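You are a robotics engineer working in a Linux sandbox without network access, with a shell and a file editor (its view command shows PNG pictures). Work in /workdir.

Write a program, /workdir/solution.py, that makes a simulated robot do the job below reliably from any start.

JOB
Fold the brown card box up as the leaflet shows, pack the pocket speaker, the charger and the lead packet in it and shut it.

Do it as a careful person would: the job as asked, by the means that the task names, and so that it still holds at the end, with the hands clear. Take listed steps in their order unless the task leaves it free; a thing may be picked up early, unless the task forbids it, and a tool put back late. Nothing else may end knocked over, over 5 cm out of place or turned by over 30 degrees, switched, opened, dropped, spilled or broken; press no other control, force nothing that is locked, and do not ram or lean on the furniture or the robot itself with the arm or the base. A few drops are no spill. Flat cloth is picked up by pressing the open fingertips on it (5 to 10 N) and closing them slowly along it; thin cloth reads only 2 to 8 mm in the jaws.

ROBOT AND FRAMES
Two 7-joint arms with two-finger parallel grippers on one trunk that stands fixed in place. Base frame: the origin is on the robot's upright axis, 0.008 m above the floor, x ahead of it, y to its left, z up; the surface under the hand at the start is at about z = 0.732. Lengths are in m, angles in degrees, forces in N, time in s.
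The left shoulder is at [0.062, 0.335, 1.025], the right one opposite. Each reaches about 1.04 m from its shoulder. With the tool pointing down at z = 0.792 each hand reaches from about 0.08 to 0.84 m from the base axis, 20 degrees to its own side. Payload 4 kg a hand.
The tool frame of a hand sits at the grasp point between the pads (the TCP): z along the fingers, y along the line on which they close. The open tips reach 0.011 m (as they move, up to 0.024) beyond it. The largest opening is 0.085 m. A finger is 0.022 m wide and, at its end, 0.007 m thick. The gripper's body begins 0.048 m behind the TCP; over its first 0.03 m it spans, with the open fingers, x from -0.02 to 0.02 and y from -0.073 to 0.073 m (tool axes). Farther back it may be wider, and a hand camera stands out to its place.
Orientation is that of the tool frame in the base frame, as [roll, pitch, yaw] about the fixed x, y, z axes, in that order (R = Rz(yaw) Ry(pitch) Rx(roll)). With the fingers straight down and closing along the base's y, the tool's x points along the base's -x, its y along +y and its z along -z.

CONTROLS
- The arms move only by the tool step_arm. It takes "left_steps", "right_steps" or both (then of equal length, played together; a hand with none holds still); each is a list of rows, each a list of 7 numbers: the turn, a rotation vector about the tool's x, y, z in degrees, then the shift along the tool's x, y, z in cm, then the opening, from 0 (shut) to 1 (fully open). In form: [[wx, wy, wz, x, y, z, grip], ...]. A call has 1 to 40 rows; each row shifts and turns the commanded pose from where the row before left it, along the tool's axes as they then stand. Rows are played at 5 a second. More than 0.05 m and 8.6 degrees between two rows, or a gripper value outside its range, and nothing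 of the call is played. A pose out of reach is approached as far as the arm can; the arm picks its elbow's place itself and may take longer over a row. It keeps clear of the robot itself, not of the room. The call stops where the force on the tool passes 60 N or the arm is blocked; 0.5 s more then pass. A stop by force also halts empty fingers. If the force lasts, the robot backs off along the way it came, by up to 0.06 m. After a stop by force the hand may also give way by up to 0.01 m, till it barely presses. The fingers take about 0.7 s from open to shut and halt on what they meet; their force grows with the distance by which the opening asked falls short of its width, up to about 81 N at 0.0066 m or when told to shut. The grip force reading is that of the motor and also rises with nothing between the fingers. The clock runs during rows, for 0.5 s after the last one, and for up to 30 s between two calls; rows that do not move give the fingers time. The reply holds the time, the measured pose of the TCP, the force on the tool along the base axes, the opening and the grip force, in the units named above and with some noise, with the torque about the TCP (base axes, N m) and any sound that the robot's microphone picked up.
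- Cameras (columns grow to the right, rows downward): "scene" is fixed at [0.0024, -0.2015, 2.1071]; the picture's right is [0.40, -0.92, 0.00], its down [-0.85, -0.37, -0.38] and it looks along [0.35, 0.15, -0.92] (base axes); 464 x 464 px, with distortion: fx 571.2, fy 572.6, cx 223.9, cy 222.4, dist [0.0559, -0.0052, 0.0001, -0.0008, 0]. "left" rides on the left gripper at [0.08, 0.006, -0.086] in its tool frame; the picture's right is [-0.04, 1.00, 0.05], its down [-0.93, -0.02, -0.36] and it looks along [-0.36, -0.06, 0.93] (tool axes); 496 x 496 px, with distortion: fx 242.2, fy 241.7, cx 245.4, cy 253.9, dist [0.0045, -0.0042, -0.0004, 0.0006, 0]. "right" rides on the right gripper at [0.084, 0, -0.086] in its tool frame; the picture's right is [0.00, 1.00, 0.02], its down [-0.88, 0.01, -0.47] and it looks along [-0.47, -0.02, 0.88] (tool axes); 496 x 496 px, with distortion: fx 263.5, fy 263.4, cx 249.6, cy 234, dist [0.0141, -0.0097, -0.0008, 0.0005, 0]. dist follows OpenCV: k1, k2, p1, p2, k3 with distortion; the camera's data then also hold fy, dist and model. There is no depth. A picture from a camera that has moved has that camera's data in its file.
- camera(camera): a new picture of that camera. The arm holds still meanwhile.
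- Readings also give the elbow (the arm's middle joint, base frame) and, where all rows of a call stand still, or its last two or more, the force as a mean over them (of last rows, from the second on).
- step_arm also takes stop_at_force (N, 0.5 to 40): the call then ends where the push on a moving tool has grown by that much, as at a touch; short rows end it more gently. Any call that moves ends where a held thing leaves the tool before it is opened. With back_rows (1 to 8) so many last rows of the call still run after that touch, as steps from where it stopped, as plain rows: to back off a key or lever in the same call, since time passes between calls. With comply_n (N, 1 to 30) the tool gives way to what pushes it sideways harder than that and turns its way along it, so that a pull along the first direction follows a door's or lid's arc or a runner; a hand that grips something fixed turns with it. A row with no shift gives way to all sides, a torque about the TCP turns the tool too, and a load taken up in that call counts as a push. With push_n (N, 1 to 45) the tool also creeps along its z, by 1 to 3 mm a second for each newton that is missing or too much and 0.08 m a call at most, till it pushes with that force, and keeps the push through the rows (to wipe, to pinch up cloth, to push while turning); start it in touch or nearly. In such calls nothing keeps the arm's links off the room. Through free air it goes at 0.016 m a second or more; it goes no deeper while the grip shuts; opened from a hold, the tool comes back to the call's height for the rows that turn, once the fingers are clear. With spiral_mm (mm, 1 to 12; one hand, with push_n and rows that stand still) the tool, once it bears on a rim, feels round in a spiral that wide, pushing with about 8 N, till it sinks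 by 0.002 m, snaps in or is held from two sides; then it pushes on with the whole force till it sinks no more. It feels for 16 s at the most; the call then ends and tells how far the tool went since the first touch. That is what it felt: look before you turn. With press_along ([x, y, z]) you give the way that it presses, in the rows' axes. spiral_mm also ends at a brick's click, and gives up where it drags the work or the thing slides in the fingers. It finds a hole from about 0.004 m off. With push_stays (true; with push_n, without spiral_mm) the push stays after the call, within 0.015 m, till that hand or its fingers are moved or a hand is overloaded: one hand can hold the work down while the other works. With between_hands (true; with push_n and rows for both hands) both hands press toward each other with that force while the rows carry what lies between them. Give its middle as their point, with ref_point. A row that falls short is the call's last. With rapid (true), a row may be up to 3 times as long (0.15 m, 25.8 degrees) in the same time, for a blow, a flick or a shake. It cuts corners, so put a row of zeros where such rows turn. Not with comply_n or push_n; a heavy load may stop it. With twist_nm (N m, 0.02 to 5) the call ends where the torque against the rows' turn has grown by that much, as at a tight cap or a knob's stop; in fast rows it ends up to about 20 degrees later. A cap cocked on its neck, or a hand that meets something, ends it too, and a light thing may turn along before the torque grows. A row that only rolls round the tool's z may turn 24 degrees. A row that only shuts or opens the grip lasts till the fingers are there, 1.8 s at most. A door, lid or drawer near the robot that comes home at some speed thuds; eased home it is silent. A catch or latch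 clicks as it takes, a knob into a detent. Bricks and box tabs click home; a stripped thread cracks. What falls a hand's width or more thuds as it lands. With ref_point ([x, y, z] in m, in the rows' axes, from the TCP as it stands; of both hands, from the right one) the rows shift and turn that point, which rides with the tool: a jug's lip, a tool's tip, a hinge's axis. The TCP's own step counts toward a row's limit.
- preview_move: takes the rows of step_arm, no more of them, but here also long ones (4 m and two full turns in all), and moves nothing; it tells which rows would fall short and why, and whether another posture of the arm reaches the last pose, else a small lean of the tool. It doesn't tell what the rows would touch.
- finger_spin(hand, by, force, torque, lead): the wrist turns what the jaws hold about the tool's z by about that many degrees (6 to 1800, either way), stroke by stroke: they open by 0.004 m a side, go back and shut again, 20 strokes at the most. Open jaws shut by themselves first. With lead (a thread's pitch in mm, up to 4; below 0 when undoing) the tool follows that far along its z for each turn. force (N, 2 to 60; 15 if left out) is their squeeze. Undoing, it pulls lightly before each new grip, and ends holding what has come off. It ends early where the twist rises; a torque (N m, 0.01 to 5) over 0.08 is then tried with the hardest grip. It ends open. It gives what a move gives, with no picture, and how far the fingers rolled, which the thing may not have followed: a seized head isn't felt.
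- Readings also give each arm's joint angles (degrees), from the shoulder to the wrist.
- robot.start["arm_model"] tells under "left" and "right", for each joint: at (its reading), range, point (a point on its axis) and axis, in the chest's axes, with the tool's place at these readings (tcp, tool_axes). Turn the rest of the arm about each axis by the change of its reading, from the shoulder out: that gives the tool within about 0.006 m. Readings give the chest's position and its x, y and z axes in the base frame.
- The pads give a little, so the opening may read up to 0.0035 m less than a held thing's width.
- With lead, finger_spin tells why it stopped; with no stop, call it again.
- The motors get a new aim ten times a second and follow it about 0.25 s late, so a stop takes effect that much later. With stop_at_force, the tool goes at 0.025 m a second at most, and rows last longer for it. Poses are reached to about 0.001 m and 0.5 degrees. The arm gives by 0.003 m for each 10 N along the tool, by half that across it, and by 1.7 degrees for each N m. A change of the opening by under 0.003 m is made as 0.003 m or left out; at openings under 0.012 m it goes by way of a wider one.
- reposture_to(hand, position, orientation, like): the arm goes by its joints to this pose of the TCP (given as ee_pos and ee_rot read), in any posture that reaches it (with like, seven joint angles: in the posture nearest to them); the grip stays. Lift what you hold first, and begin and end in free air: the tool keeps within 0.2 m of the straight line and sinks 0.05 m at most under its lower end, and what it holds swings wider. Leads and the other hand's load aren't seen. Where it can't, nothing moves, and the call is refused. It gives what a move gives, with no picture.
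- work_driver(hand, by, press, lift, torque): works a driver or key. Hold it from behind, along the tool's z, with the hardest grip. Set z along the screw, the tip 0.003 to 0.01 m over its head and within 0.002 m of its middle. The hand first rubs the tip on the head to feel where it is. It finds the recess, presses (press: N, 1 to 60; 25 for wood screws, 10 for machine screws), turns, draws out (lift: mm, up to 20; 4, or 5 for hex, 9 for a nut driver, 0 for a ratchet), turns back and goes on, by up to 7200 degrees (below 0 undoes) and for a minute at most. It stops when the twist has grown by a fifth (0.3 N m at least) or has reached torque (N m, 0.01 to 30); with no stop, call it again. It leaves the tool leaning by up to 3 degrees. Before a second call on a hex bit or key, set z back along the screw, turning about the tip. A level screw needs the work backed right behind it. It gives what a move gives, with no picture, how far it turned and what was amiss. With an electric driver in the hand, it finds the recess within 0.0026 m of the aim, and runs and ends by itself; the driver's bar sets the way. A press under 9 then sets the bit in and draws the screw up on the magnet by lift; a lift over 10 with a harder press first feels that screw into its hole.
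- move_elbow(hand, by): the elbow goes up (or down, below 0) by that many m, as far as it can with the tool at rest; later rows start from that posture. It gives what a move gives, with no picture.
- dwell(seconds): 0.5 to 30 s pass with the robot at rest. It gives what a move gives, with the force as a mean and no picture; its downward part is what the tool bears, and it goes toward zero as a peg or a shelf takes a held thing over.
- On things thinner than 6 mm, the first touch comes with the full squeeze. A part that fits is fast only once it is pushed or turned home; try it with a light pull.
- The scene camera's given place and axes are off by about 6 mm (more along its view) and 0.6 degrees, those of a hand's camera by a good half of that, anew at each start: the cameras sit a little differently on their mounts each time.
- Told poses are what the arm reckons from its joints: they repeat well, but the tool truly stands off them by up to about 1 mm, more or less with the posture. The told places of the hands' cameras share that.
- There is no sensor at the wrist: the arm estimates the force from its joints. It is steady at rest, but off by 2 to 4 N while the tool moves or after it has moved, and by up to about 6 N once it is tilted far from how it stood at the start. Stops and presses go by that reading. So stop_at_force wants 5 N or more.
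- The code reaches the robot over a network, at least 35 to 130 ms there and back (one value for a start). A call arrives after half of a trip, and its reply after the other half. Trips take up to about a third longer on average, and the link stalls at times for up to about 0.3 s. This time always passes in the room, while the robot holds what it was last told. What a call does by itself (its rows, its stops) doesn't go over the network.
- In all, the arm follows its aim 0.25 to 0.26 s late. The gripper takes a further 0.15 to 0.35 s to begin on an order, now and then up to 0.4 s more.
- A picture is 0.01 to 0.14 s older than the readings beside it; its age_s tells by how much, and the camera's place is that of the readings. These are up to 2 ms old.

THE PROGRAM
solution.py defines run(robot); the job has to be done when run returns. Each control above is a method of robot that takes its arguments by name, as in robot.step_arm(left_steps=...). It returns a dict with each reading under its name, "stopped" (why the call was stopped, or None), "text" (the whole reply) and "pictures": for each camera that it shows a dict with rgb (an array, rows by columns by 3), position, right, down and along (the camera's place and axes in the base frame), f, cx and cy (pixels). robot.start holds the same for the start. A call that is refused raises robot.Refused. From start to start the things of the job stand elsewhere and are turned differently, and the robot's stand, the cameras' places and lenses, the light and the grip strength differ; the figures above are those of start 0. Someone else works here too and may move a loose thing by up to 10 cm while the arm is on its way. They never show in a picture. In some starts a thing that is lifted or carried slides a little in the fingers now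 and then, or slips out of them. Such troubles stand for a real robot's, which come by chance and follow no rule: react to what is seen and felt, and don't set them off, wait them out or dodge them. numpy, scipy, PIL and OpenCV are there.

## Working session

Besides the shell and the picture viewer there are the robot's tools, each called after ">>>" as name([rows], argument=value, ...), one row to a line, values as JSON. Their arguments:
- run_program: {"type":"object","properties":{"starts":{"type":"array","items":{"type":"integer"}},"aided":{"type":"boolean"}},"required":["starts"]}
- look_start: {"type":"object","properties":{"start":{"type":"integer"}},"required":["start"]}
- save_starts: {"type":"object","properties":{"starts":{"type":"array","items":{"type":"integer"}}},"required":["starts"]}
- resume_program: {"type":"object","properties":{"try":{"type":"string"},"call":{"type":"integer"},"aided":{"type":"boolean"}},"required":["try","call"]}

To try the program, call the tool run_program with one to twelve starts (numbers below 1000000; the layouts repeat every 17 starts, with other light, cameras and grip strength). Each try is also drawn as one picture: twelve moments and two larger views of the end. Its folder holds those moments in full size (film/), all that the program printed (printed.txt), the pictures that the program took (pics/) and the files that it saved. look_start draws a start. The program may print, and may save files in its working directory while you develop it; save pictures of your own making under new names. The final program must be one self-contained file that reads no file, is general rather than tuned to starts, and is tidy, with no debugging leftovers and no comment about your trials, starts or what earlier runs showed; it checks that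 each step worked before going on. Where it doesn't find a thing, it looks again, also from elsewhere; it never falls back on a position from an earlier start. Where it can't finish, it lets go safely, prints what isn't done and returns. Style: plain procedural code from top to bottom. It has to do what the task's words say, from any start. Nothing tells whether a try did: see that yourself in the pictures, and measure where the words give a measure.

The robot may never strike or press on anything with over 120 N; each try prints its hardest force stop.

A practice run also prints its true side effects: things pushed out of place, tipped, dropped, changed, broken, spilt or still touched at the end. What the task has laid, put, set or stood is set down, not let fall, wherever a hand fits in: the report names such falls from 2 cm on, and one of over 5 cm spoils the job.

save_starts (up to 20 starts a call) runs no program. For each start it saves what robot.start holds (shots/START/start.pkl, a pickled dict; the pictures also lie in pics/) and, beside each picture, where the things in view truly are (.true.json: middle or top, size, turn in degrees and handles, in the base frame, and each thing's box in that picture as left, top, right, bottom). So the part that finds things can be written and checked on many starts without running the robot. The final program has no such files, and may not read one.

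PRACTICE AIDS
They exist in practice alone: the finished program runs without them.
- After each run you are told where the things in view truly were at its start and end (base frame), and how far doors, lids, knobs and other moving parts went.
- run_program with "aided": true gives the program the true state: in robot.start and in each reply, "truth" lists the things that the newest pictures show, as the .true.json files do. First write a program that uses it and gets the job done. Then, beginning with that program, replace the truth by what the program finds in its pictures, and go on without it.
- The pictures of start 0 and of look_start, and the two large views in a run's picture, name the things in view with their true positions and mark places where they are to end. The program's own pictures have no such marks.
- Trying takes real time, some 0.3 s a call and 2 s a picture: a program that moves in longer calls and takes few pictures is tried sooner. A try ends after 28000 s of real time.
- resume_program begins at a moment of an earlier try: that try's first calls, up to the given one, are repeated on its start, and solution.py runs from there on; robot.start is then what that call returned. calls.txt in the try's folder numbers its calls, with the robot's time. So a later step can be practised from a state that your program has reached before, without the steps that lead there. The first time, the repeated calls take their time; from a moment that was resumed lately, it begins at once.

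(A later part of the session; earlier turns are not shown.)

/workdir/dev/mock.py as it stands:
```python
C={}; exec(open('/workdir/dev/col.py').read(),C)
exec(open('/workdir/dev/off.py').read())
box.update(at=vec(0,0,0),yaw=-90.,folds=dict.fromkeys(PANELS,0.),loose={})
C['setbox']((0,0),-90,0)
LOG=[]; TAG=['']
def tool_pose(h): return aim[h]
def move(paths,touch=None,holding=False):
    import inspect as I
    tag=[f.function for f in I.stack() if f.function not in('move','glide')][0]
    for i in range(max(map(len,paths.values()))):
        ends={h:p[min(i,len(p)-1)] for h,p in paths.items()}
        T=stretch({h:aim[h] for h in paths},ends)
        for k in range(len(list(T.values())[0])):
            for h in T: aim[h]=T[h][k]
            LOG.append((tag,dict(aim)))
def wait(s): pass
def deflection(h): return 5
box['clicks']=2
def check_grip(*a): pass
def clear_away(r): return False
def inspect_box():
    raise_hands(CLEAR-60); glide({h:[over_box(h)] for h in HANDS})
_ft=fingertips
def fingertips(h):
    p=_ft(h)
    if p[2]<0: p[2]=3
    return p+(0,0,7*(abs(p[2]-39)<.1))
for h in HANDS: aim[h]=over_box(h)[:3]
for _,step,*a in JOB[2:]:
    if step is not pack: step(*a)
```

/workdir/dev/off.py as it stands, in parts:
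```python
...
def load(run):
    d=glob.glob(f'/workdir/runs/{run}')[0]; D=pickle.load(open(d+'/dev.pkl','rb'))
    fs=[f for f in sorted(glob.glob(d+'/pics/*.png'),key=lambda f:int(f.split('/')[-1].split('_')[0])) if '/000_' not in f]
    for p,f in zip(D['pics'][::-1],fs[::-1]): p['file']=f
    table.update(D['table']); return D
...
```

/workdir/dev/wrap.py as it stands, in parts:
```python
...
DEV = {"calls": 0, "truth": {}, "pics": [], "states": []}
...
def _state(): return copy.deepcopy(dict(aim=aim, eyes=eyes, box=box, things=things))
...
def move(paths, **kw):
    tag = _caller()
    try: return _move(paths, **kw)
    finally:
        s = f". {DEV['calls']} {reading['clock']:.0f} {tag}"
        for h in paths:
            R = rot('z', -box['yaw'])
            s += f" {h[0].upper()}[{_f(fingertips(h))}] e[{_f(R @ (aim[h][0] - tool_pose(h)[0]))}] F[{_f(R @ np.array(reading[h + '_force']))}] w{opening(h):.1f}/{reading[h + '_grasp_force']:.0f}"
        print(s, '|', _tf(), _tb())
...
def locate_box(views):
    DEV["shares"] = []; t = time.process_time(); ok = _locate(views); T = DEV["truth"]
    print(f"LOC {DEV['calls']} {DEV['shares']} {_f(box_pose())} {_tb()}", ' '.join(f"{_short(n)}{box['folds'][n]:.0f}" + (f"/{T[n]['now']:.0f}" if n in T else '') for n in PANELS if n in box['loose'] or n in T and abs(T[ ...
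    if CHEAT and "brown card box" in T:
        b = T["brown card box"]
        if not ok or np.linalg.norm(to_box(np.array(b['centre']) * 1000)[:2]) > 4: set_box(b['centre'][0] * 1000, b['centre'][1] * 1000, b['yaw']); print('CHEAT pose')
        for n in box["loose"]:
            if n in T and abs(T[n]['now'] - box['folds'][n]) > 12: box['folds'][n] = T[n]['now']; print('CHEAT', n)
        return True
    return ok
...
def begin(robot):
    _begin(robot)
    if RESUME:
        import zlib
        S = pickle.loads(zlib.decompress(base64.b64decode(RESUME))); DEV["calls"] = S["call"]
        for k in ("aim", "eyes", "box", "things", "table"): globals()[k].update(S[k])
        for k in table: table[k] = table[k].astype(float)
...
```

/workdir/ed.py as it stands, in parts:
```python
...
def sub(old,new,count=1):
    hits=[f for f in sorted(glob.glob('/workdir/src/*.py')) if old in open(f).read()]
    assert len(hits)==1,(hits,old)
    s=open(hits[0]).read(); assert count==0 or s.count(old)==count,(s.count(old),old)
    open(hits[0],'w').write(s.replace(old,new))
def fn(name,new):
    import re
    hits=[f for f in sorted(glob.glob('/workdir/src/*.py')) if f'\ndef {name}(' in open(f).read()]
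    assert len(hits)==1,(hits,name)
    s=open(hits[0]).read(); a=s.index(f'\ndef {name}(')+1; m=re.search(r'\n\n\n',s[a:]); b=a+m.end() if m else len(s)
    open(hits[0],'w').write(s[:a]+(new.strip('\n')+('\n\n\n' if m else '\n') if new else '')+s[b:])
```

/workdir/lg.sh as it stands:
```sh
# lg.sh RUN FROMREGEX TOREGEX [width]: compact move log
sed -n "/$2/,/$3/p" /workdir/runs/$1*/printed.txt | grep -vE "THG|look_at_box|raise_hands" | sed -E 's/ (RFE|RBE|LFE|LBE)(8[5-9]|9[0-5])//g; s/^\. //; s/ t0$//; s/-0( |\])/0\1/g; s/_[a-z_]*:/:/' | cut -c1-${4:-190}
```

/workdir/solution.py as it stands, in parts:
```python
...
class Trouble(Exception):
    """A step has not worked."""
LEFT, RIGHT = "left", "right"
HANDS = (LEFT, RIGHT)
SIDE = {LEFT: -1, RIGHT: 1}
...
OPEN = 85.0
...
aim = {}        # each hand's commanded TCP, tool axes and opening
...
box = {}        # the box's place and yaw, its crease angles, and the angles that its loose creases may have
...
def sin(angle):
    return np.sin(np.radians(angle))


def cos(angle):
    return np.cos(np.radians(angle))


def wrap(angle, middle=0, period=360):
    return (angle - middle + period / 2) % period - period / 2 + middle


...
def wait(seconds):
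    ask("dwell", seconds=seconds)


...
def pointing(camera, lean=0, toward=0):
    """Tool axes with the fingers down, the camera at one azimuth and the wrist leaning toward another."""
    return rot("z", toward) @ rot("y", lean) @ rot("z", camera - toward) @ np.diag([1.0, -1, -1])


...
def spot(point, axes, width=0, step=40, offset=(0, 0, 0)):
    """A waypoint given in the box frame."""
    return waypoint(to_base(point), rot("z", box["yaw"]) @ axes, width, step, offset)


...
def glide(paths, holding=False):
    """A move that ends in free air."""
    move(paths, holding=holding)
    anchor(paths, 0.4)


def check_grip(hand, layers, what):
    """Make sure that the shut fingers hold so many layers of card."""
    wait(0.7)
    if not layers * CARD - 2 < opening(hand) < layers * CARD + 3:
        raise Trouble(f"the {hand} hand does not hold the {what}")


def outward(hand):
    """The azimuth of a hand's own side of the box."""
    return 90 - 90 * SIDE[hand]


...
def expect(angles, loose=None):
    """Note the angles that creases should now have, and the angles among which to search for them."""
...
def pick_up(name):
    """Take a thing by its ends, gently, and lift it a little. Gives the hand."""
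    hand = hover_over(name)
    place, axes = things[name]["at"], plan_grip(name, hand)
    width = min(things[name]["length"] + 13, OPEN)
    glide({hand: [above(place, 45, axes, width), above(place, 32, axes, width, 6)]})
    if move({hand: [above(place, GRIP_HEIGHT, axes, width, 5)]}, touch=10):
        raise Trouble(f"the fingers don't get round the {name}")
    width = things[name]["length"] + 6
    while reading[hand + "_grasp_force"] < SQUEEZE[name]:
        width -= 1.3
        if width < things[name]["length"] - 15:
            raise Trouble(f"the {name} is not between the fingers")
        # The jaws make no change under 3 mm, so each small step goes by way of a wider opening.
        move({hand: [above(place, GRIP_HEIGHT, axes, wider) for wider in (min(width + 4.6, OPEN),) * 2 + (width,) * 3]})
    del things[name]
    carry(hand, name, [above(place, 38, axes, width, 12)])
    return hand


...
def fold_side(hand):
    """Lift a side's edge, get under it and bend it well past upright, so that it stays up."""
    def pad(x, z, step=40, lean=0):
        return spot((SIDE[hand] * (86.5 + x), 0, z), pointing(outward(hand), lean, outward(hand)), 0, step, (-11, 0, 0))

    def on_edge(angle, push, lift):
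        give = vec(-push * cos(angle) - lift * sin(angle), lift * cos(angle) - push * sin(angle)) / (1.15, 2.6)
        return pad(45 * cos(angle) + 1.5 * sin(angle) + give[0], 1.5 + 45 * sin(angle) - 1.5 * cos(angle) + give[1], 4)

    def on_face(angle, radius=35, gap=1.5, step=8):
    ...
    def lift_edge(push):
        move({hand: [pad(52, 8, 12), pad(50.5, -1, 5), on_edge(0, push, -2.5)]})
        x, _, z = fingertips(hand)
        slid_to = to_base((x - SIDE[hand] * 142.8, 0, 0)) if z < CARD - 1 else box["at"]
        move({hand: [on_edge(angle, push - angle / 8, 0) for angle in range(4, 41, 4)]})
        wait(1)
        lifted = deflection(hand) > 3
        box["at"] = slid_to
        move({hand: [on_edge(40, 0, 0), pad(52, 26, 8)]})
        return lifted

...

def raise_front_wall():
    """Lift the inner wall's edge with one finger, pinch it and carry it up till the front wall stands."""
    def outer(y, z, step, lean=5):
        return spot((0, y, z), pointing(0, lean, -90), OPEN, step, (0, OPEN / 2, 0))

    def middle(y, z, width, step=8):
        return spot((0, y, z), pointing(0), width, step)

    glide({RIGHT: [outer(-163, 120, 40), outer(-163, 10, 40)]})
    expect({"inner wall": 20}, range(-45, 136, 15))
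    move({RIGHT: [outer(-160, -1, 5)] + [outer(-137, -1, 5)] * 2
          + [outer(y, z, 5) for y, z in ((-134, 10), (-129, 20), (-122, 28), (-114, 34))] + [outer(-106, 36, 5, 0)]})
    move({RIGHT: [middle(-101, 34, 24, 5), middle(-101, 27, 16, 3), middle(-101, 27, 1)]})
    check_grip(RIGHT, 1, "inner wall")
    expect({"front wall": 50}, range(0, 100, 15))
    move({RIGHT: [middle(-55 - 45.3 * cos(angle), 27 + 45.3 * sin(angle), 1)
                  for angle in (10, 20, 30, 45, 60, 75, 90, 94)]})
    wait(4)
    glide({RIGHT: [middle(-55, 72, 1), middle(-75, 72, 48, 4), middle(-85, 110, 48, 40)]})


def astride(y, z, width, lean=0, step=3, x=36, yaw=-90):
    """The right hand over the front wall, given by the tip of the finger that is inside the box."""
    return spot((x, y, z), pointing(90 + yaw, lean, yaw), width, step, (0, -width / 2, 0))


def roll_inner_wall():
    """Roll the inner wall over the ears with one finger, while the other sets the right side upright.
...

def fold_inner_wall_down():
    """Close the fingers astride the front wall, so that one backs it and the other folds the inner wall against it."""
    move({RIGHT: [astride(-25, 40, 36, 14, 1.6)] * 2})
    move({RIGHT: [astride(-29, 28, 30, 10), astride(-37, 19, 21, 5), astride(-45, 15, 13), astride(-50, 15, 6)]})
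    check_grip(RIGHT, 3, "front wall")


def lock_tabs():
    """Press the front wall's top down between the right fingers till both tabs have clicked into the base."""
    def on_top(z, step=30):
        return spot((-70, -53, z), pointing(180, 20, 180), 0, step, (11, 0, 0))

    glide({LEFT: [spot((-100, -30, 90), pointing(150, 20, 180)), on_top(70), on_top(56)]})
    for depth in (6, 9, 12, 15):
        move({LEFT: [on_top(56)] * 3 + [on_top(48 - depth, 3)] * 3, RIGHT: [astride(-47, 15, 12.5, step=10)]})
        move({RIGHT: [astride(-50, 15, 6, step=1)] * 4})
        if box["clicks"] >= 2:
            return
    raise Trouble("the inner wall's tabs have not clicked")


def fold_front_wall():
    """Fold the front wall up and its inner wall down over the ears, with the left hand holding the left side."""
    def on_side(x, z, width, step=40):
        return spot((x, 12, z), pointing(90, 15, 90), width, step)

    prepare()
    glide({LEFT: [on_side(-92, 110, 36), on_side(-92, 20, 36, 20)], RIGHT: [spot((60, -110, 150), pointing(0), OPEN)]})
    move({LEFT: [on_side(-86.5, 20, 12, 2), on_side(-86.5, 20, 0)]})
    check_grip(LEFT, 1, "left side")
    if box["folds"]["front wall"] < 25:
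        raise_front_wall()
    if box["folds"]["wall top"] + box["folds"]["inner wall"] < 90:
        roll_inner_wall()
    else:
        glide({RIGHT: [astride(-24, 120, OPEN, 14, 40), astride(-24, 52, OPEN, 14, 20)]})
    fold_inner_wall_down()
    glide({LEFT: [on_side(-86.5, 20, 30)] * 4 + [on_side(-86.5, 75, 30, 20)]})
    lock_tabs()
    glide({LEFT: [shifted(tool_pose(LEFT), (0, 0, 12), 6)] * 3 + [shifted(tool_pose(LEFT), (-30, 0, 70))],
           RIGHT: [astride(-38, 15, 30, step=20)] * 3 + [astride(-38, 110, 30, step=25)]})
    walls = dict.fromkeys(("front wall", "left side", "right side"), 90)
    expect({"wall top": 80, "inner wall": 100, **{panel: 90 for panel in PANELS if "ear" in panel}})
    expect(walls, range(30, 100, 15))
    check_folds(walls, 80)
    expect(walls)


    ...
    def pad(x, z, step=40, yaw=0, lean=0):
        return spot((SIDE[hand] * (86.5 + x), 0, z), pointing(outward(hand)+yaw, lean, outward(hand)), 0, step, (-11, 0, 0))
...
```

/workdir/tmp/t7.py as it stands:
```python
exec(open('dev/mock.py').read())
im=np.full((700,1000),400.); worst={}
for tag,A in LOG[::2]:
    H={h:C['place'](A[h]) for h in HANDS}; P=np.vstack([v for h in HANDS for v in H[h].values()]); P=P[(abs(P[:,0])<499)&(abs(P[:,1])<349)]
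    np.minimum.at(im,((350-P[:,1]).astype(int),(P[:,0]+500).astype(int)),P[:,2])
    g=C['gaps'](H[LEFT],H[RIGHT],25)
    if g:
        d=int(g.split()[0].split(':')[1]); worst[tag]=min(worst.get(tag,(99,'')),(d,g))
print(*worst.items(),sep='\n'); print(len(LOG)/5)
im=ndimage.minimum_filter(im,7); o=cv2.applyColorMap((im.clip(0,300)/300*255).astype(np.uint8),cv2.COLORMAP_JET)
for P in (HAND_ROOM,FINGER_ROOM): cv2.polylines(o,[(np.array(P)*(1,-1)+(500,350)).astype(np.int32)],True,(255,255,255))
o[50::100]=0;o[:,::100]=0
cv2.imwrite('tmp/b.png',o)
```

```bash
cd /workdir && ./lg.sh 045_start11 "step 6" "step 7" 170 | sed -E 's/ err\[.*//' | tail -22; echo; ./lg.sh 045_start7 "step 6" END 170 | sed -E 's/ err\[.*//' | sed -n '5,40p'
```

```text
147 311 raise:1121 R[0 -105 28] e[0 4 -1] F[1 -5 4] w2.9/82 | FW2 WT13 IW77 RS74 LS90
149 316 raise:1124 R[0 -55 77] e[0 3 -5] F[2 -7 5] w2.9/82 | FW91 WT3 IW-3 RS74 LS90
151 323 raise:1127 R[1 -85 109] e[-1 0 1] F[-1 1 1] w48.1/0 | FW50 WT7 IW20 RS74 LS90
152 327 roll:1144 R[73 -121 44] e[0 0 0] F[0 1 0] w85.0/0 | FW50 WT7 IW20 RS74 LS90
153 331 roll:1146 R[44 -11 38] e[0 0 -3] F[4 -3 6] w85.0/2 | FW91 WT20 IW79 RS92 LS90
154 334 roll:1148 R[34 -63 33] e[2 -2 -2] F[-2 2 3] w85.0/0 | FW88 WT17 IW90 RS80 LS90
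155 339 fold:1154 R[36 -42 37] e[0 0 -1] F[-1 -3 1] w36.0/2 | FW89 WT15 IW97 RS81 LS90
156 341 fold:1155 R[36 -49 32] e[0 -3 -17] F[5 -2 25] w20.0/72 | FW90 WT26 IW118 RS84 LS90
158 346 fold:1189 L[-87 12 75] e[0 0 0] F[0 1 -1] w30.1/0 | FW91 WT59 IW120 RS88 LS90
159 349 lock:1164 L[-59 -53 60] e[0 0 0] F[-1 -2 1] w0.0/70 | FW91 WT60 IW120 RS88 LS90
160 352 lock:1166 L[-59 -51 53] e[0 -2 -7] F[1 -1 19] w0.0/78 R[36 -52 16] e[0 -1 -1] F[-2 0 1] w12.4/1 | FW90 WT70 IW105 RS88 LS88
161 354 lock:1167 R[36 -52 16] e[-1 -1 -1] F[-3 -2 2] w9.5/33 | FW90 WT72 IW109 RS88 LS88
162 357 lock:1166 L[-60 -51 53] e[0 -2 -10] F[0 -4 25] w0.0/78 R[36 -52 16] e[0 -1 -1] F[-1 2 -1] w12.4/1 | FW90 WT70 IW105 RS88 LS88
163 359 lock:1167 R[36 -52 16] e[-1 -1 -1] F[1 -1 0] w9.2/34 | FW90 WT72 IW108 RS88 LS88
164 362 lock:1166 L[-60 -51 53] e[0 -2 -13] F[-1 -7 36] w0.0/78 R[37 -52 16] e[-1 -1 -1] F[-2 2 0] w12.4/1 | FW91 WT69 IW105 RS88 LS88
165 364 lock:1167 R[36 -53 16] e[0 0 -1] F[-3 1 -1] w9.2/37 | FW90 WT72 IW108 RS88 LS88
>> 166 ['heard: click, click']
166 367 lock:1166 L[-60 -51 51] e[1 -2 -14] F[1 -4 37] w0.0/77 R[37 -52 16] e[-1 -1 -1] F[-1 0 0] w12.1/0 | FW91 WT87 IW93 RS89 LS89
167 368 lock:1167 R[36 -52 17] e[0 -1 -2] F[-2 2 1] w9.5/58 | FW90 WT90 IW91 RS89 LS89
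168 371 fold:1191 L[-91 -51 120] e[1 0 1] F[0 0 -1] w0.0/69 R[36 -52 112] e[0 -1 -2] F[-1 2 0] w29.5/0 | FW89 WT88 IW91 RS89 LS89
LOC 172 [0.94] 456 214 265
== step 7 fold_lid () call 172 t=374

151 317 raise:1117 R[1 -120 13] e[-1 0 1] F[0 1 0] w85.0/0 | RS73 LS90
152 322 raise:1119 R[-1 -71 44] e[0 7 -8] F[4 -8 12] w85.0/2 | FW2 WT44 IW22 RS73 LS90
153 325 raise:1121 R[0 -117 42] e[0 15 -15] F[12 -17 24] w0.4/77 | FW2 WT38 IW24 RS73 LS90
the right hand does not hold the inner wall; trying again
>> 155 ['stopped in row 5 (right hand): the held thing left the tool; the commanded pose is now the measured one']
156 331 let:334 L[-87 34 81] e[-1 0 0] F[-1 0 -2] w22.8/0 R[0 -115 102] e[-1 0 0] F[0 2 0] w0.0/68 | FW1 WT18 IW8 RS73 LS80
LOC 160 [0.88] 434 234 256
CHEAT inner wall
161 341 fold:1179 L[-92 12 20] e[0 0 0] F[1 0 0] w35.6/0 R[61 -110 150] e[-1 0 0] F[0 1 0] w84.8/0 | FW1 WT18 IW8 RS73 LS80
162 343 fold:1180 L[-86 12 20] e[0 0 -1] F[0 1 -1] w2.7/80 | FW1 WT18 IW8 RS73 LS90
164 346 raise:1117 R[0 -120 14] e[0 0 0] F[0 2 1] w85.0/0 | FW1 WT18 IW8 RS73 LS90
165 351 raise:1119 R[0 -66 36] e[0 2 0] F[-1 -3 2] w85.0/2 | FW12 WT48 IW24 RS73 LS90
166 354 raise:1121 R[0 -103 29] e[0 2 -2] F[-1 -3 2] w2.7/80 | FW2 WT66 IW22 RS73 LS90
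168 359 raise:1124 R[0 -55 72] e[0 2 0] F[-1 -5 1] w2.7/80 | FW88 WT12 IW-10 RS73 LS90
170 366 raise:1127 R[1 -84 110] e[-1 -1 0] F[-1 1 -1] w48.0/0 | FW49 WT30 IW1 RS73 LS90
171 371 roll:1144 R[73 -120 45] e[1 0 -1] F[0 1 0] w85.0/0 | FW49 WT30 IW1 RS73 LS90
172 376 roll:1146 R[43 -14 38] e[1 3 -4] F[5 -5 7] w85.0/4 | FW90 WT69 IW22 RS92 LS91
173 379 roll:1148 R[34 -64 34] e[2 -1 -3] F[-2 1 3] w85.0/0 | FW88 WT86 IW14 RS89 LS90
174 383 fold:1154 R[36 -42 36] e[0 -1 -1] F[0 -2 1] w36.9/2 | FW87 WT92 IW14 RS89 LS90
175 386 fold:1155 R[34 -50 28] e[2 -3 -13] F[3 -1 18] w16.8/79 | FW90 WT99 IW57 RS90 LS90
the right hand does not hold the front wall; trying again
177 391 let:334 L[-86 27 79] e[-1 0 -1] F[0 1 -1] w22.8/0 R[35 -50 90] e[0 -1 -1] F[0 0 0] w36.9/0 | FW52 WT57 IW30 RS79 LS80
LOC 181 [0.89] 432 235 256
CHEAT inner wall
182 401 fold:1179 L[-92 12 20] e[0 0 0] F[2 0 0] w35.6/0 R[60 -110 150] e[0 0 0] F[1 0 -1] w85.0/0 | FW52 WT57 IW30 RS79 LS80
183 404 fold:1180 L[-87 12 20] e[0 0 -1] F[1 -1 3] w2.7/80 | FW52 WT57 IW30 RS79 LS90
185 410 roll:1144 R[69 -119 45] e[-1 -1 -1] F[-1 0 0] w85.0/0 | FW52 WT57 IW30 RS79 LS90
186 414 roll:1146 R[45 -11 35] e[-1 0 0] F[0 0 1] w85.0/1 | FW52 WT57 IW30 RS92 LS90
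187 417 roll:1148 R[51 -68 25] e[-15 3 5] F[28 -6 4] w85.0/3 | FW37 WT57 IW30 RS79 LS92
>> 188 ['stops so far: 1', 'stopped in row 18 (right hand): the arm was blocked; the commanded pose is now the measured one']
188 422 fold:1154 R[72 -56 29] e[0 0 0] F[2 -1 0] w36.0/0 | FW61 WT52 IW28 RS56 LS92
Stopped, as the arm stopped: stopped in row 18 (right hand): the arm was blocked; the commanded pose is now the measured one. Not done: folding and locking the front wall
>> 189 ['stops so far: 1']
189 426 let:334 L[-104 33 79] e[-1 0 0] F[0 1 -1] w22.8/0 R[64 -70 90] e[2 1 1] F[0 1 0] w56.0/0 | FW51 WT52 IW28 RS64 LS80
>> 190 ['stops so far: 1']
END 190 t=427 FW51 WT52 IW28 RS64 LS80
```

```bash
cd /workdir && cat ed.py && cat > tmp/e1.py <<'E'
from ed import *
sub('''    def pad(x, z, step=40, lean=0):
        return spot((SIDE[hand] * (86.5 + x), 0, z), pointing(outward(hand), lean, outward(hand)), 0, step, (-11, 0, 0))
''','''    def pad(x, z, step=40, lean=0, turn=0):
        axes = pointing(outward(hand) + SIDE[hand] * turn, lean, outward(hand))
        return spot((SIDE[hand] * (86.5 + x + 4.5 * sin(turn)), 0, z), axes, 0, step, (-11, 0, 0))
''')
sub('''1.5 + 45 * sin(angle) - 1.5 * cos(angle) + give[1], 4)''','''1.5 + 45 * sin(angle) - 1.5 * cos(angle) + give[1],
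                   1.3, turn=20)''')
sub('''move({hand: [pad(52, 8, 12), pad(50.5, -1, 5), on_edge(0, push, -2.5)]})''','''move({hand: [pad(52, 8, 12, turn=20), pad(50.5, -1, 5, turn=20), on_edge(0, push, -2.5)]})''')
sub("SIDE[hand] * 142.8","SIDE[hand] * 143.5")
sub("on_edge(angle, push - angle / 8, 0) for angle in range(4, 41, 4)","on_edge(angle, push, 0) for angle in range(0, 41, 8)")
sub("pad(52, 26, 8)]","pad(52, 26, 8, turn=20)]")
fn('raise_front_wall','''def raise_front_wall():
    """Lift the inner wall's edge with one finger, pinch it and carry it up till the front wall stands.

    The first stroke leaves the edge a little raised, so that the second meets it well above the fingertip.
    """
    def outer(y, z, step=5, lean=5):
        return spot((0, y, z), pointing(0, lean, -90), OPEN, step, (0, OPEN / 2, 0))

    def middle(y, z, width, step=8):
        return spot((0, y, z), pointing(0), width, step)

    glide({RIGHT: [outer(-163, 120, 40), outer(-163, 10, 40)]})
    expect({"inner wall": 20}, range(-45, 136, 15))
    press = [outer(-160, -1), outer(-137, -1), outer(-137, -1)]
    rise = [outer(-129, 20), outer(-122, 28), outer(-114, 34)]
    move({RIGHT: press + [outer(-134, 10, 1.5)] + rise})
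    wait(2)
    move({RIGHT: [outer(-135, 38), outer(-166, 38, 10), outer(-166, 8, 10)]})
    move({RIGHT: press + [outer(-134, 10)] + rise + [outer(-106, 36, lean=0)]})
    move({RIGHT: [middle(-101, 34, 24, 5), middle(-101, 27, 16, 3), middle(-101, 27, 1)]})
    check_grip(RIGHT, 1, "inner wall")
    expect({"front wall": 50}, range(0, 100, 15))
    move({RIGHT: [middle(-55 - 45.3 * cos(angle), 27 + 45.3 * sin(angle), 1)
                  for angle in (10, 20, 30, 45, 60, 75, 90, 94)]})
    wait(4)
    glide({RIGHT: [middle(-55, 72, 1), middle(-75, 72, 48, 4), middle(-85, 110, 48, 40)]})
''')
fn('fold_inner_wall_down','''def fold_inner_wall_down():
    """Close the fingers astride the front wall, so that one backs it and the other folds the inner wall against it."""
    move({RIGHT: [astride(-25, 40, 36, 14, 1.6)] * 2})
    move({RIGHT: [astride(-29, 25, 31, 8)] + [astride(-32, 5, 27)] * 3})
    move({RIGHT: [astride(-41, 8, 17), astride(-50, 10, 6)]})
    check_grip(RIGHT, 3, "front wall")
''')
fn('lock_tabs','''def lock_tabs():
    """Press the front wall's top down and ease the right fingers till both tabs have clicked into the base."""
    def on_top(z, step=30):
        return spot((-70, -52, z), pointing(180, 20, 180), 0, step, (11, 0, 0))

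    glide({LEFT: [spot((-100, -30, 90), pointing(150, 20, 180)), on_top(70), on_top(56)]})
    for depth, width in ((10, 10), (13, 9), (16, 10.5), (19, 9.5)):
        move({LEFT: [on_top(48 - depth, 3)] * 4, RIGHT: [astride(-50, 10, 6)]})
        move({RIGHT: [astride(-53 + width / 2, 10, width)] * 6})
        if box["clicks"] >= 2:
            return
    raise Trouble("the inner wall's tabs have not clicked")
''')
sub("[astride(-38, 15, 30, step=20)] * 3","[astride(-38, 10, 30, step=20)] * 3")
sub("for wider in (min(width + 4.6, OPEN),) * 2 + (width,) * 3]","for wider in (min(width + 7, OPEN),) * 3 + (width,) * 4]")
E
PYTHONPATH=. python3 tmp/e1.py && cat > mk.py <<'E'
import sys,glob,pickle,base64,zlib
# usage: mk.py final | [cheat] [last=N] [from=RUN[,RUN..]:STEP] [extra=file]
src=''.join(open(f).read() for f in sorted(glob.glob('/workdir/src/*.py')))
A=dict((a.split('=')+[1])[:2] for a in sys.argv[1:])
if 'final' not in A:
    res,first=None,0
    if 'from' in A:
        rs,first=A['from'].split(':'); first=int(first); L=[]
        for r in rs.split(','):
            D=pickle.load(open(f'/workdir/runs/{r}/dev.pkl','rb'))
            S=[s for s in D['states'] if s['step']==first][0]; S['table']={k:v.clip(-100,127).astype('int8') for k,v in D['table'].items()}
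            L.append(S); print(r,'resume at call',S['call'])
        res=base64.b64encode(zlib.compress(pickle.dumps(L))).decode()
    src+=f"\nCHEAT={'cheat' in A}; FIRST={first}; LAST={A.get('last')}; RESUME={res!r}\n"+open('/workdir/dev/wrap.py').read()
    if 'extra' in A: src+=open(A['extra']).read()
open('/workdir/solution.py','w').write(src); compile(src,'s','exec')
E
python3 - <<'E'
s=open('/workdir/dev/wrap.py').read()
s=s.replace('S = pickle.loads(zlib.decompress(base64.b64decode(RESUME))); DEV','S = min(pickle.loads(zlib.decompress(base64.b64decode(RESUME))), key=lambda S: sum(np.linalg.norm(S["aim"][h][0] - aim[h][0]) for h in HANDS)); DEV')
s=s.replace('''    finally:
        pickle.dump(''','''    finally:
        DEV["states"].append(dict(_state(), step=DEV.get("step", 0) + 1, call=DEV["calls"]))
        pickle.dump(''')
s=s.replace('''            if n in T and abs(T[n]['now'] - box['folds'][n]) > 12: box['folds'][n] = T[n]['now']; print('CHEAT', n)''','''            if n not in T: continue
            now = T[n]['now'] + (T['wall top']['now'] - box['folds']['wall top'] if n == 'inner wall' and 'wall top' in T else 0)
            if abs(now - box['folds'][n]) > 14: box['folds'][n] = now; print('CHEAT', n)''')
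open('/workdir/dev/wrap.py','w').write(s)
E
python3 tmp/t7.py 2>&1 | tail -8; python3 mk.py cheat last=7 from=045_start7,045_start14,045_start11:6
```

```text
import glob
def sub(old,new,count=1):
    hits=[f for f in sorted(glob.glob('/workdir/src/*.py')) if old in open(f).read()]
    assert len(hits)==1,(hits,old)
    s=open(hits[0]).read(); assert count==0 or s.count(old)==count,(s.count(old),old)
    open(hits[0],'w').write(s.replace(old,new))
def fn(name,new):
    import re
    hits=[f for f in sorted(glob.glob('/workdir/src/*.py')) if f'\ndef {name}(' in open(f).read()]
    assert len(hits)==1,(hits,name)
    s=open(hits[0]).read(); a=s.index(f'\ndef {name}(')+1; m=re.search(r'\n\n\n',s[a:]); b=a+m.end() if m else len(s)
    open(hits[0],'w').write(s[:a]+(new.strip('\n')+('\n\n\n' if m else '\n') if new else '')+s[b:])
('raise_front_wall', (16, 'link+/link-:16'))
('roll_inner_wall', (24, 'link+/link-:24'))
('tuck_flap', (13, 'cam/link-:13 link-/cam:15'))
212.8
045_start7 resume at call 144
045_start14 resume at call 157
045_start11 resume at call 125
```

>>> resume_program(try="045_start7", call=144, aided=true)

```text
start 7: the program ran to its end; ended at 387 s after 33 calls; force stops 0; side effects: none; picture: runs/047_start7/film.png
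truly, at the start (base frame, m): brown card box middle [0.416, 0.137, 0.734], turned 104.0 degrees; pocket speaker middle [0.462, -0.221, 0.743], turned 131.0 degrees; brown card box inside top [0.414, 0.136, 0.735], turned 104.0 degrees; charger middle [0.247, 0.335, 0.742], turned -124.0 degrees; lead packet middle [0.462, 0.435, 0.741], turned 6.0 degrees; leaflet middle [0.658, -0.208, 0.865], turned -88.0 degrees; brown card box right front ear middle [0.469, 0.262, 0.734], turned to -0.0 degrees (shut 90.0, open 0.0); brown card box right side middle [0.389, 0.243, 0.734], turned to 0.0 degrees (shut 90.0, open 0.0); wash basket middle [0.667, -0.64, 0.772], turned -85.0 degrees; brown card box inner wall middle [0.542, 0.168, 0.734], turned to -0.0 degrees (shut 90.0, open 0.0); brown card box wall top middle [0.518, 0.162, 0.734], turned to -0.0 degrees (shut 90.0, open 0.0); brown card box front wall middle [0.492, 0.156, 0.734], turned to -0.0 degrees (shut 90.0, open 0.0)
truly, at the end (base frame, m): brown card box middle [0.424, 0.234, 0.734], turned -105.0 degrees; pocket speaker middle [0.462, -0.221, 0.743], turned 131.0 degrees; brown card box inside top [0.425, 0.233, 0.735], turned -105.0 degrees; charger middle [0.318, 0.48, 0.742], turned -124.0 degrees; lead packet middle [0.477, 0.505, 0.741], turned 6.0 degrees; brown card box left side middle [0.446, 0.318, 0.756], turned to 89.2 degrees (shut 90.0, open 0.0); brown card box right back ear middle [0.46, 0.161, 0.756], turned to 88.7 degrees (shut 90.0, open 0.0); brown card box right side middle [0.401, 0.15, 0.756], turned to 89.2 degrees (shut 90.0, open 0.0); brown card box left back ear middle [0.491, 0.279, 0.756], turned to 89.4 degrees (shut 90.0, open 0.0); brown card box wall top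 middle [0.372, 0.248, 0.779], turned to 89.5 degrees (shut 90.0, open 0.0); brown card box inner wall middle [0.376, 0.247, 0.757], turned to 89.6 degrees (shut 90.0, open 0.0); brown card box front wall middle [0.369, 0.249, 0.756], turned to 89.3 degrees (shut 90.0, open 0.0); brown card box right lid wing middle [0.549, 0.099, 0.734], turned to 0.0 degrees (shut 90.0, open 0.0); brown card box back wall middle [0.5, 0.213, 0.734], turned to -0.0 degrees (shut 90.0, open 0.0); brown card box lid middle [0.572, 0.194, 0.734], turned to 0.0 degrees (shut 90.0, open 0.0); brown card box left lid wing middle [0.6, 0.288, 0.734], turned to 0.2 degrees (shut 90.0, open 0.0)
truly, parts that move: brown card box right front ear turns from 90 (shut) to 0 (open) degrees: -0 at the start, -0.4 to 151.2 on the way, 89.6 at the end; brown card box right side turns from 90 (shut) to 0 (open) degrees: 0 at the start, 0 to 134.4 on the way, 89.2 at the end; brown card box inner wall turns from 90 (shut) to 0 (open) degrees: -0 at the start, -5.8 to 108.5 on the way, 89.6 at the end; brown card box wall top turns from 90 (shut) to 0 (open) degrees: -0 at the start, -0 to 97.5 on the way, 89.5 at the end; brown card box front wall turns from 90 (shut) to 0 (open) degrees: -0 at the start, -0 to 90.6 on the way, 89.3 at the end; brown card box right back ear turns from 90 (shut) to 0 (open) degrees: 0 at the start, -0.4 to 151.7 on the way, 88.7 at the end; brown card box right lid wing turns from 90 (shut) to 0 (open) degrees: 0 at the start, 0 to 0 on the way, 0 at the end; brown card box left front ear turns from 90 (shut) to 0 (open) degrees: -0 at the start, -2.3 to 156.1 on the way, 89.6 at the end
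```

>>> resume_program(try="045_start14", call=157, aided=true)

```text
start 14: the program ran to its end; ended at 376 s after 33 calls; force stops 0; side effects: none; picture: runs/048_start14/film.png
truly, at the start (base frame, m): brown card box middle [0.548, -0.146, 0.742], turned -83.0 degrees; pocket speaker middle [0.374, 0.043, 0.75], turned 81.0 degrees; brown card box inside top [0.55, -0.145, 0.743], turned -83.0 degrees; charger middle [0.539, 0.088, 0.75], turned 34.0 degrees; lead packet middle [0.424, -0.332, 0.749], turned 0.0 degrees; brown card box right front ear middle [0.479, -0.263, 0.742], turned to -0.0 degrees (shut 90.0, open 0.0); brown card box right side middle [0.561, -0.254, 0.742], turned to 0.0 degrees (shut 90.0, open 0.0); brown card box left front ear middle [0.454, -0.047, 0.742], turned to -0.0 degrees (shut 90.0, open 0.0); brown card box front wall middle [0.469, -0.155, 0.742], turned to -0.0 degrees (shut 90.0, open 0.0); brown card box wall top middle [0.443, -0.158, 0.742], turned to -0.0 degrees (shut 90.0, open 0.0); brown card box inner wall middle [0.418, -0.161, 0.742], turned to 0.0 degrees (shut 90.0, open 0.0); brown card box left side middle [0.535, -0.037, 0.742], turned to 0.0 degrees (shut 90.0, open 0.0); brown card box right back ear middle [0.639, -0.245, 0.742], turned to 0.0 degrees (shut 90.0, open 0.0); brown card box left back ear middle [0.613, -0.028, 0.742], turned to 0.0 degrees (shut 90.0, open 0.0); brown card box back wall middle [0.627, -0.136, 0.742], turned to -0.0 degrees (shut 90.0, open 0.0); leaflet middle [0.589, -0.573, 0.873], turned -106.0 degrees
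truly, at the end (base frame, m): brown card box middle [0.473, -0.01, 0.742], turned -87.0 degrees; pocket speaker middle [0.445, 0.23, 0.75], turned 81.0 degrees; brown card box inside top [0.474, -0.01, 0.743], turned -87.0 degrees; charger middle [0.57, 0.209, 0.75], turned 34.0 degrees; lead packet middle [0.424, -0.332, 0.749], turned 0.0 degrees; brown card box right side middle [0.476, -0.097, 0.764], turned to 88.8 degrees (shut 90.0, open 0.0); brown card box left side middle [0.469, 0.076, 0.764], turned to 88.8 degrees (shut 90.0, open 0.0); brown card box left back ear middle [0.523, 0.053, 0.765], turned to 90.3 degrees (shut 90.0, open 0.0); brown card box right back ear middle [0.529, -0.07, 0.765], turned to 89.1 degrees (shut 90.0, open 0.0); brown card box wall top middle [0.419, -0.013, 0.787], turned to 78.0 degrees (shut 90.0, open 0.0); brown card box inner wall middle [0.423, -0.013, 0.766], turned to 100.9 degrees (shut 90.0, open 0.0); brown card box front wall middle [0.416, -0.013, 0.764], turned to 89.5 degrees (shut 90.0, open 0.0); brown card box back wall middle [0.552, -0.007, 0.742], turned to 0.0 degrees (shut 90.0, open 0.0); brown card box left lid wing middle [0.624, 0.094, 0.742], turned to 0.2 degrees (shut 90.0, open 0.0); brown card box right lid wing middle [0.632, -0.102, 0.742], turned to 0.0 degrees (shut 90.0, open 0.0); brown card box lid middle [0.626, -0.004, 0.742], turned to -0.0 degrees (shut 90.0, open 0.0)
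truly, parts that move: brown card box right front ear turns from 90 (shut) to 0 (open) degrees: -0 at the start, -2.6 to 153 on the way, 89.6 at the end; brown card box right side turns from 90 (shut) to 0 (open) degrees: 0 at the start, 0 to 135.7 on the way, 88.8 at the end; brown card box left front ear turns from 90 (shut) to 0 (open) degrees: -0 at the start, -2.2 to 153.9 on the way, 89.6 at the end; brown card box front wall turns from 90 (shut) to 0 (open) degrees: -0 at the start, -0 to 90.7 on the way, 89.5 at the end; brown card box wall top turns from 90 (shut) to 0 (open) degrees: -0 at the start, -0 to 79.6 on the way, 78 at the end; brown card box inner wall turns from 90 (shut) to 0 (open) degrees: 0 at the start, -4 to 126.1 on the way, 100.9 at the end; brown card box left side turns from 90 (shut) to 0 (open) degrees: 0 at the start, 0 to 135 on the way, 88.8 at the end; brown card box right back ear turns from 90 (shut) to 0 (open) degrees: 0 at the start, -2.6 to 153.1 on the way, 89.1 at the end
```

```bash
cd /workdir && for r in 047 048; do ./lg.sh $r "raise_front" END 170 | sed -E 's/ err\[.*//; s/ LS90//'; done
```

```text
151 316 raise:1122 R[1 -121 13] e[-1 0 1] F[0 1 1] w85.0/0 | RS73
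152 322 raise:1126 R[0 -81 41] e[0 9 -4] F[5 -11 8] w85.0/2 | FW1 WT24 IW32 RS73
154 328 raise:1128 R[0 -123 11] e[0 -1 0] F[-1 1 1] w85.0/0 | WT9 IW14 RS73
155 333 raise:1129 R[-1 -66 37] e[1 3 -1] F[-1 -4 2] w85.0/1 | FW10 WT31 IW42 RS73
156 336 raise:1130 R[0 -104 29] e[0 3 -2] F[1 -4 4] w2.7/80 | FW2 WT32 IW56 RS73
158 340 raise:1133 R[-1 -54 75] e[0 2 -3] F[3 -5 4] w2.7/80 | FW88 WT8 IW-5 RS73
160 347 raise:1136 R[1 -84 110] e[-1 -1 0] F[0 1 0] w48.0/0 | FW49 WT15 IW11 RS73
161 351 roll:1153 R[73 -119 44] e[1 -1 0] F[-2 0 0] w85.0/0 | FW49 WT15 IW11 RS73
162 356 roll:1155 R[44 -13 39] e[-1 2 -4] F[4 -3 8] w85.0/3 | FW91 WT53 IW41 RS92
163 359 roll:1157 R[34 -64 34] e[2 -1 -3] F[-3 2 4] w85.0/0 | FW88 WT66 IW38 RS86
164 363 fold:1163 R[35 -43 39] e[1 0 -3] F[-3 0 3] w36.9/2 | FW85 WT74 IW34 RS86
>> 165 ['stopped in row 12 (right hand): the held thing left the tool; the commanded pose is now the measured one']
166 368 fold:1164 R[35 -45 8] e[1 -1 -3] F[0 2 2] w26.8/1 | FW90 WT98 IW58 RS90
167 370 fold:1165 R[36 -53 9] e[0 0 0] F[-1 0 -1] w9.2/17 | FW90 WT72 IW108 RS88
169 373 fold:1199 L[-87 12 75] e[0 0 0] F[0 1 -2] w30.0/0 | FW90 WT72 IW108 RS88
170 376 lock:1174 L[-60 -52 59] e[0 0 0] F[0 1 0] w0.0/68 | FW90 WT72 IW108 RS88
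171 378 lock:1176 L[-59 -51 53] e[0 -1 -11] F[4 -1 27] w0.0/75 R[36 -53 9] e[0 0 1] F[-3 1 -3] w9.2/17 | FW90 WT74 IW106 RS88
>> 172 ['heard: click, click']
172 381 lock:1177 R[35 -53 10] e[0 0 0] F[-1 2 0] w10.4/1 | FW90 WT89 IW90 RS89 LS89
173 384 fold:1201 L[-89 -50 121] e[0 -1 0] F[1 0 0] w0.0/68 R[36 -53 109] e[0 0 0] F[0 1 -1] w29.6/0 | FW89 WT90 IW90 RS89 LS89
LOC 177 [0.93] 424 235 255
The box is folded, packed and shut.
END 177 t=387 FW89 WT90 IW90 RS89 LS89
164 306 raise:1122 R[0 -120 14] e[0 0 0] F[1 0 0] w85.0/0 | RS74
165 312 raise:1126 R[2 -79 40] e[-2 7 -2] F[4 -11 10] w85.0/3 | FW1 WT18 IW36 RS74
167 318 raise:1128 R[0 -124 11] e[0 0 0] F[1 0 1] w85.0/0 | FW1 WT5 IW17 RS74
168 323 raise:1129 R[0 -65 36] e[0 2 0] F[1 -5 3] w85.0/2 | FW9 WT20 IW57 RS74
169 326 raise:1130 R[0 -104 28] e[0 3 -1] F[-2 -5 3] w2.9/92 | FW3 WT18 IW70 RS74
171 331 raise:1133 R[0 -53 75] e[0 1 -3] F[3 -5 5] w2.9/92 | FW91 WT3 IW-3 RS74
173 338 raise:1136 R[1 -84 110] e[-1 -1 0] F[1 0 0] w47.5/0 | FW50 WT7 IW17 RS74
174 342 roll:1153 R[71 -120 44] e[0 0 0] F[3 2 1] w85.0/0 | FW50 WT7 IW17 RS74
175 346 roll:1155 R[44 -11 38] e[0 0 -3] F[4 -4 5] w85.0/3 | FW91 WT26 IW74 RS92
176 349 roll:1157 R[34 -63 34] e[1 -3 -3] F[0 1 4] w85.0/1 | FW88 WT21 IW86 RS80
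177 354 fold:1163 R[36 -42 37] e[0 0 -1] F[0 0 1] w36.0/1 | FW87 WT20 IW94 RS82
>> 178 ['stopped in row 12 (right hand): the held thing left the tool; the commanded pose is now the measured one']
179 358 fold:1164 R[36 -46 6] e[0 0 -1] F[2 1 2] w26.3/6 | FW90 WT27 IW126 RS87
180 360 fold:1165 R[36 -54 9] e[0 0 1] F[2 -1 -4] w9.4/42 | FW91 WT57 IW122 RS88
182 364 fold:1199 L[-86 12 75] e[0 0 0] F[0 0 2] w29.9/0 | FW91 WT58 IW121 RS88
183 367 lock:1174 L[-60 -53 59] e[0 1 1] F[-2 1 -1] w0.0/75 | FW91 WT58 IW121 RS88
184 369 lock:1176 L[-59 -50 54] e[0 -2 -13] F[-4 -5 27] w0.0/88 R[37 -53 8] e[-1 0 2] F[3 2 -6] w9.4/42 | FW91 WT59 IW120 RS88
>> 185 ['heard: click, click']
185 371 lock:1177 R[35 -54 10] e[1 1 0] F[-2 1 0] w9.7/2 | FW90 WT80 IW101 RS89 LS89
186 374 fold:1201 L[-88 -48 123] e[0 -1 -1] F[-3 1 1] w0.0/74 R[36 -53 111] e[0 0 -1] F[1 -1 0] w29.9/0 | FW90 WT78 IW101 RS89 LS89
LOC 190 [0.95] 472 -10 272
The box is folded, packed and shut.
END 190 t=376 FW90 WT78 IW101 RS89 LS89
```

```bash
cd /workdir && cat > tmp/e1.py <<'E'
from ed import *
sub('''        if box["clicks"] >= 2:
            return
    raise Trouble("the inner wall's tabs have not clicked")
''','''        if box["clicks"] >= 2:
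            break
    else:
        raise Trouble("the inner wall's tabs have not clicked")
    move({LEFT: [on_top(32, 3)] * 15, RIGHT: [astride(-46, 10, 14)]})
''')
E
PYTHONPATH=. python3 tmp/e1.py; python3 mk.py cheat from=043_start8:2
```

```text
043_start8 resume at call 54
```

>>> resume_program(try="043_start8", call=54, aided=true)

```text
start 8: the program ran to its end; ended at 799 s after 319 calls; force stops 0; side effects: pocket speaker on the floor; charger on the floor; lead packet on the floor; picture: runs/049_start8/film.png
truly, at the start (base frame, m): brown card box middle [0.632, 0.033, 0.747], turned -98.0 degrees; pocket speaker middle [0.669, -0.266, 0.757], turned 41.0 degrees; brown card box inside top [0.634, 0.032, 0.749], turned -98.0 degrees; charger middle [0.6, 0.292, 0.755], turned -102.0 degrees; lead packet middle [0.738, 0.21, 0.754], turned -112.0 degrees; brown card box left front ear middle [0.565, 0.151, 0.747], turned to -0.0 degrees (shut 90.0, open 0.0); brown card box right front ear middle [0.537, -0.065, 0.747], turned to -0.0 degrees (shut 90.0, open 0.0); brown card box left side middle [0.646, 0.141, 0.747], turned to 0.0 degrees (shut 90.0, open 0.0); brown card box right side middle [0.618, -0.076, 0.747], turned to 0.0 degrees (shut 90.0, open 0.0); brown card box inner wall middle [0.503, 0.05, 0.747], turned to 0.0 degrees (shut 90.0, open 0.0); brown card box wall top middle [0.528, 0.046, 0.747], turned to -0.0 degrees (shut 90.0, open 0.0); brown card box front wall middle [0.553, 0.043, 0.747], turned to -0.0 degrees (shut 90.0, open 0.0); brown card box right back ear middle [0.696, -0.086, 0.747], turned to 0.0 degrees (shut 90.0, open 0.0); brown card box left back ear middle [0.724, 0.13,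 0.747], turned to 0.0 degrees (shut 90.0, open 0.0)
truly, at the end (base frame, m): brown card box middle [0.575, -0.099, 0.071], turned 131.0 degrees; brown card box inside top [0.576, -0.097, 0.071], turned 131.0 degrees; charger middle [0.247, -0.146, 0.015], turned 86.0 degrees; lead packet middle [0.358, 0.007, 0.014], turned 54.0 degrees; leaflet middle [0.845, -0.399, 0.878], turned -94.0 degrees
truly, parts that move: brown card box left front ear turns from 90 (shut) to 0 (open) degrees: -0 at the start, -1.8 to 154.4 on the way, 89.6 at the end; brown card box right front ear turns from 90 (shut) to 0 (open) degrees: -0 at the start, -2.1 to 154.3 on the way, 89.6 at the end; brown card box left side turns from 90 (shut) to 0 (open) degrees: 0 at the start, 0 to 135.2 on the way, 89.1 at the end; brown card box right side turns from 90 (shut) to 0 (open) degrees: 0 at the start, 0 to 135.4 on the way, 89.2 at the end; brown card box inner wall turns from 90 (shut) to 0 (open) degrees: 0 at the start, -6.2 to 108.9 on the way, 93.3 at the end; brown card box wall top turns from 90 (shut) to 0 (open) degrees: -0 at the start, -0 to 96.9 on the way, 85.8 at the end; brown card box front wall turns from 90 (shut) to 0 (open) degrees: -0 at the start, -0 to 90.7 on the way, 89.3 at the end; brown card box right back ear turns from 90 (shut) to 0 (open) degrees: 0 at the start, -2 to 152.5 on the way, 88.6 at the end
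```

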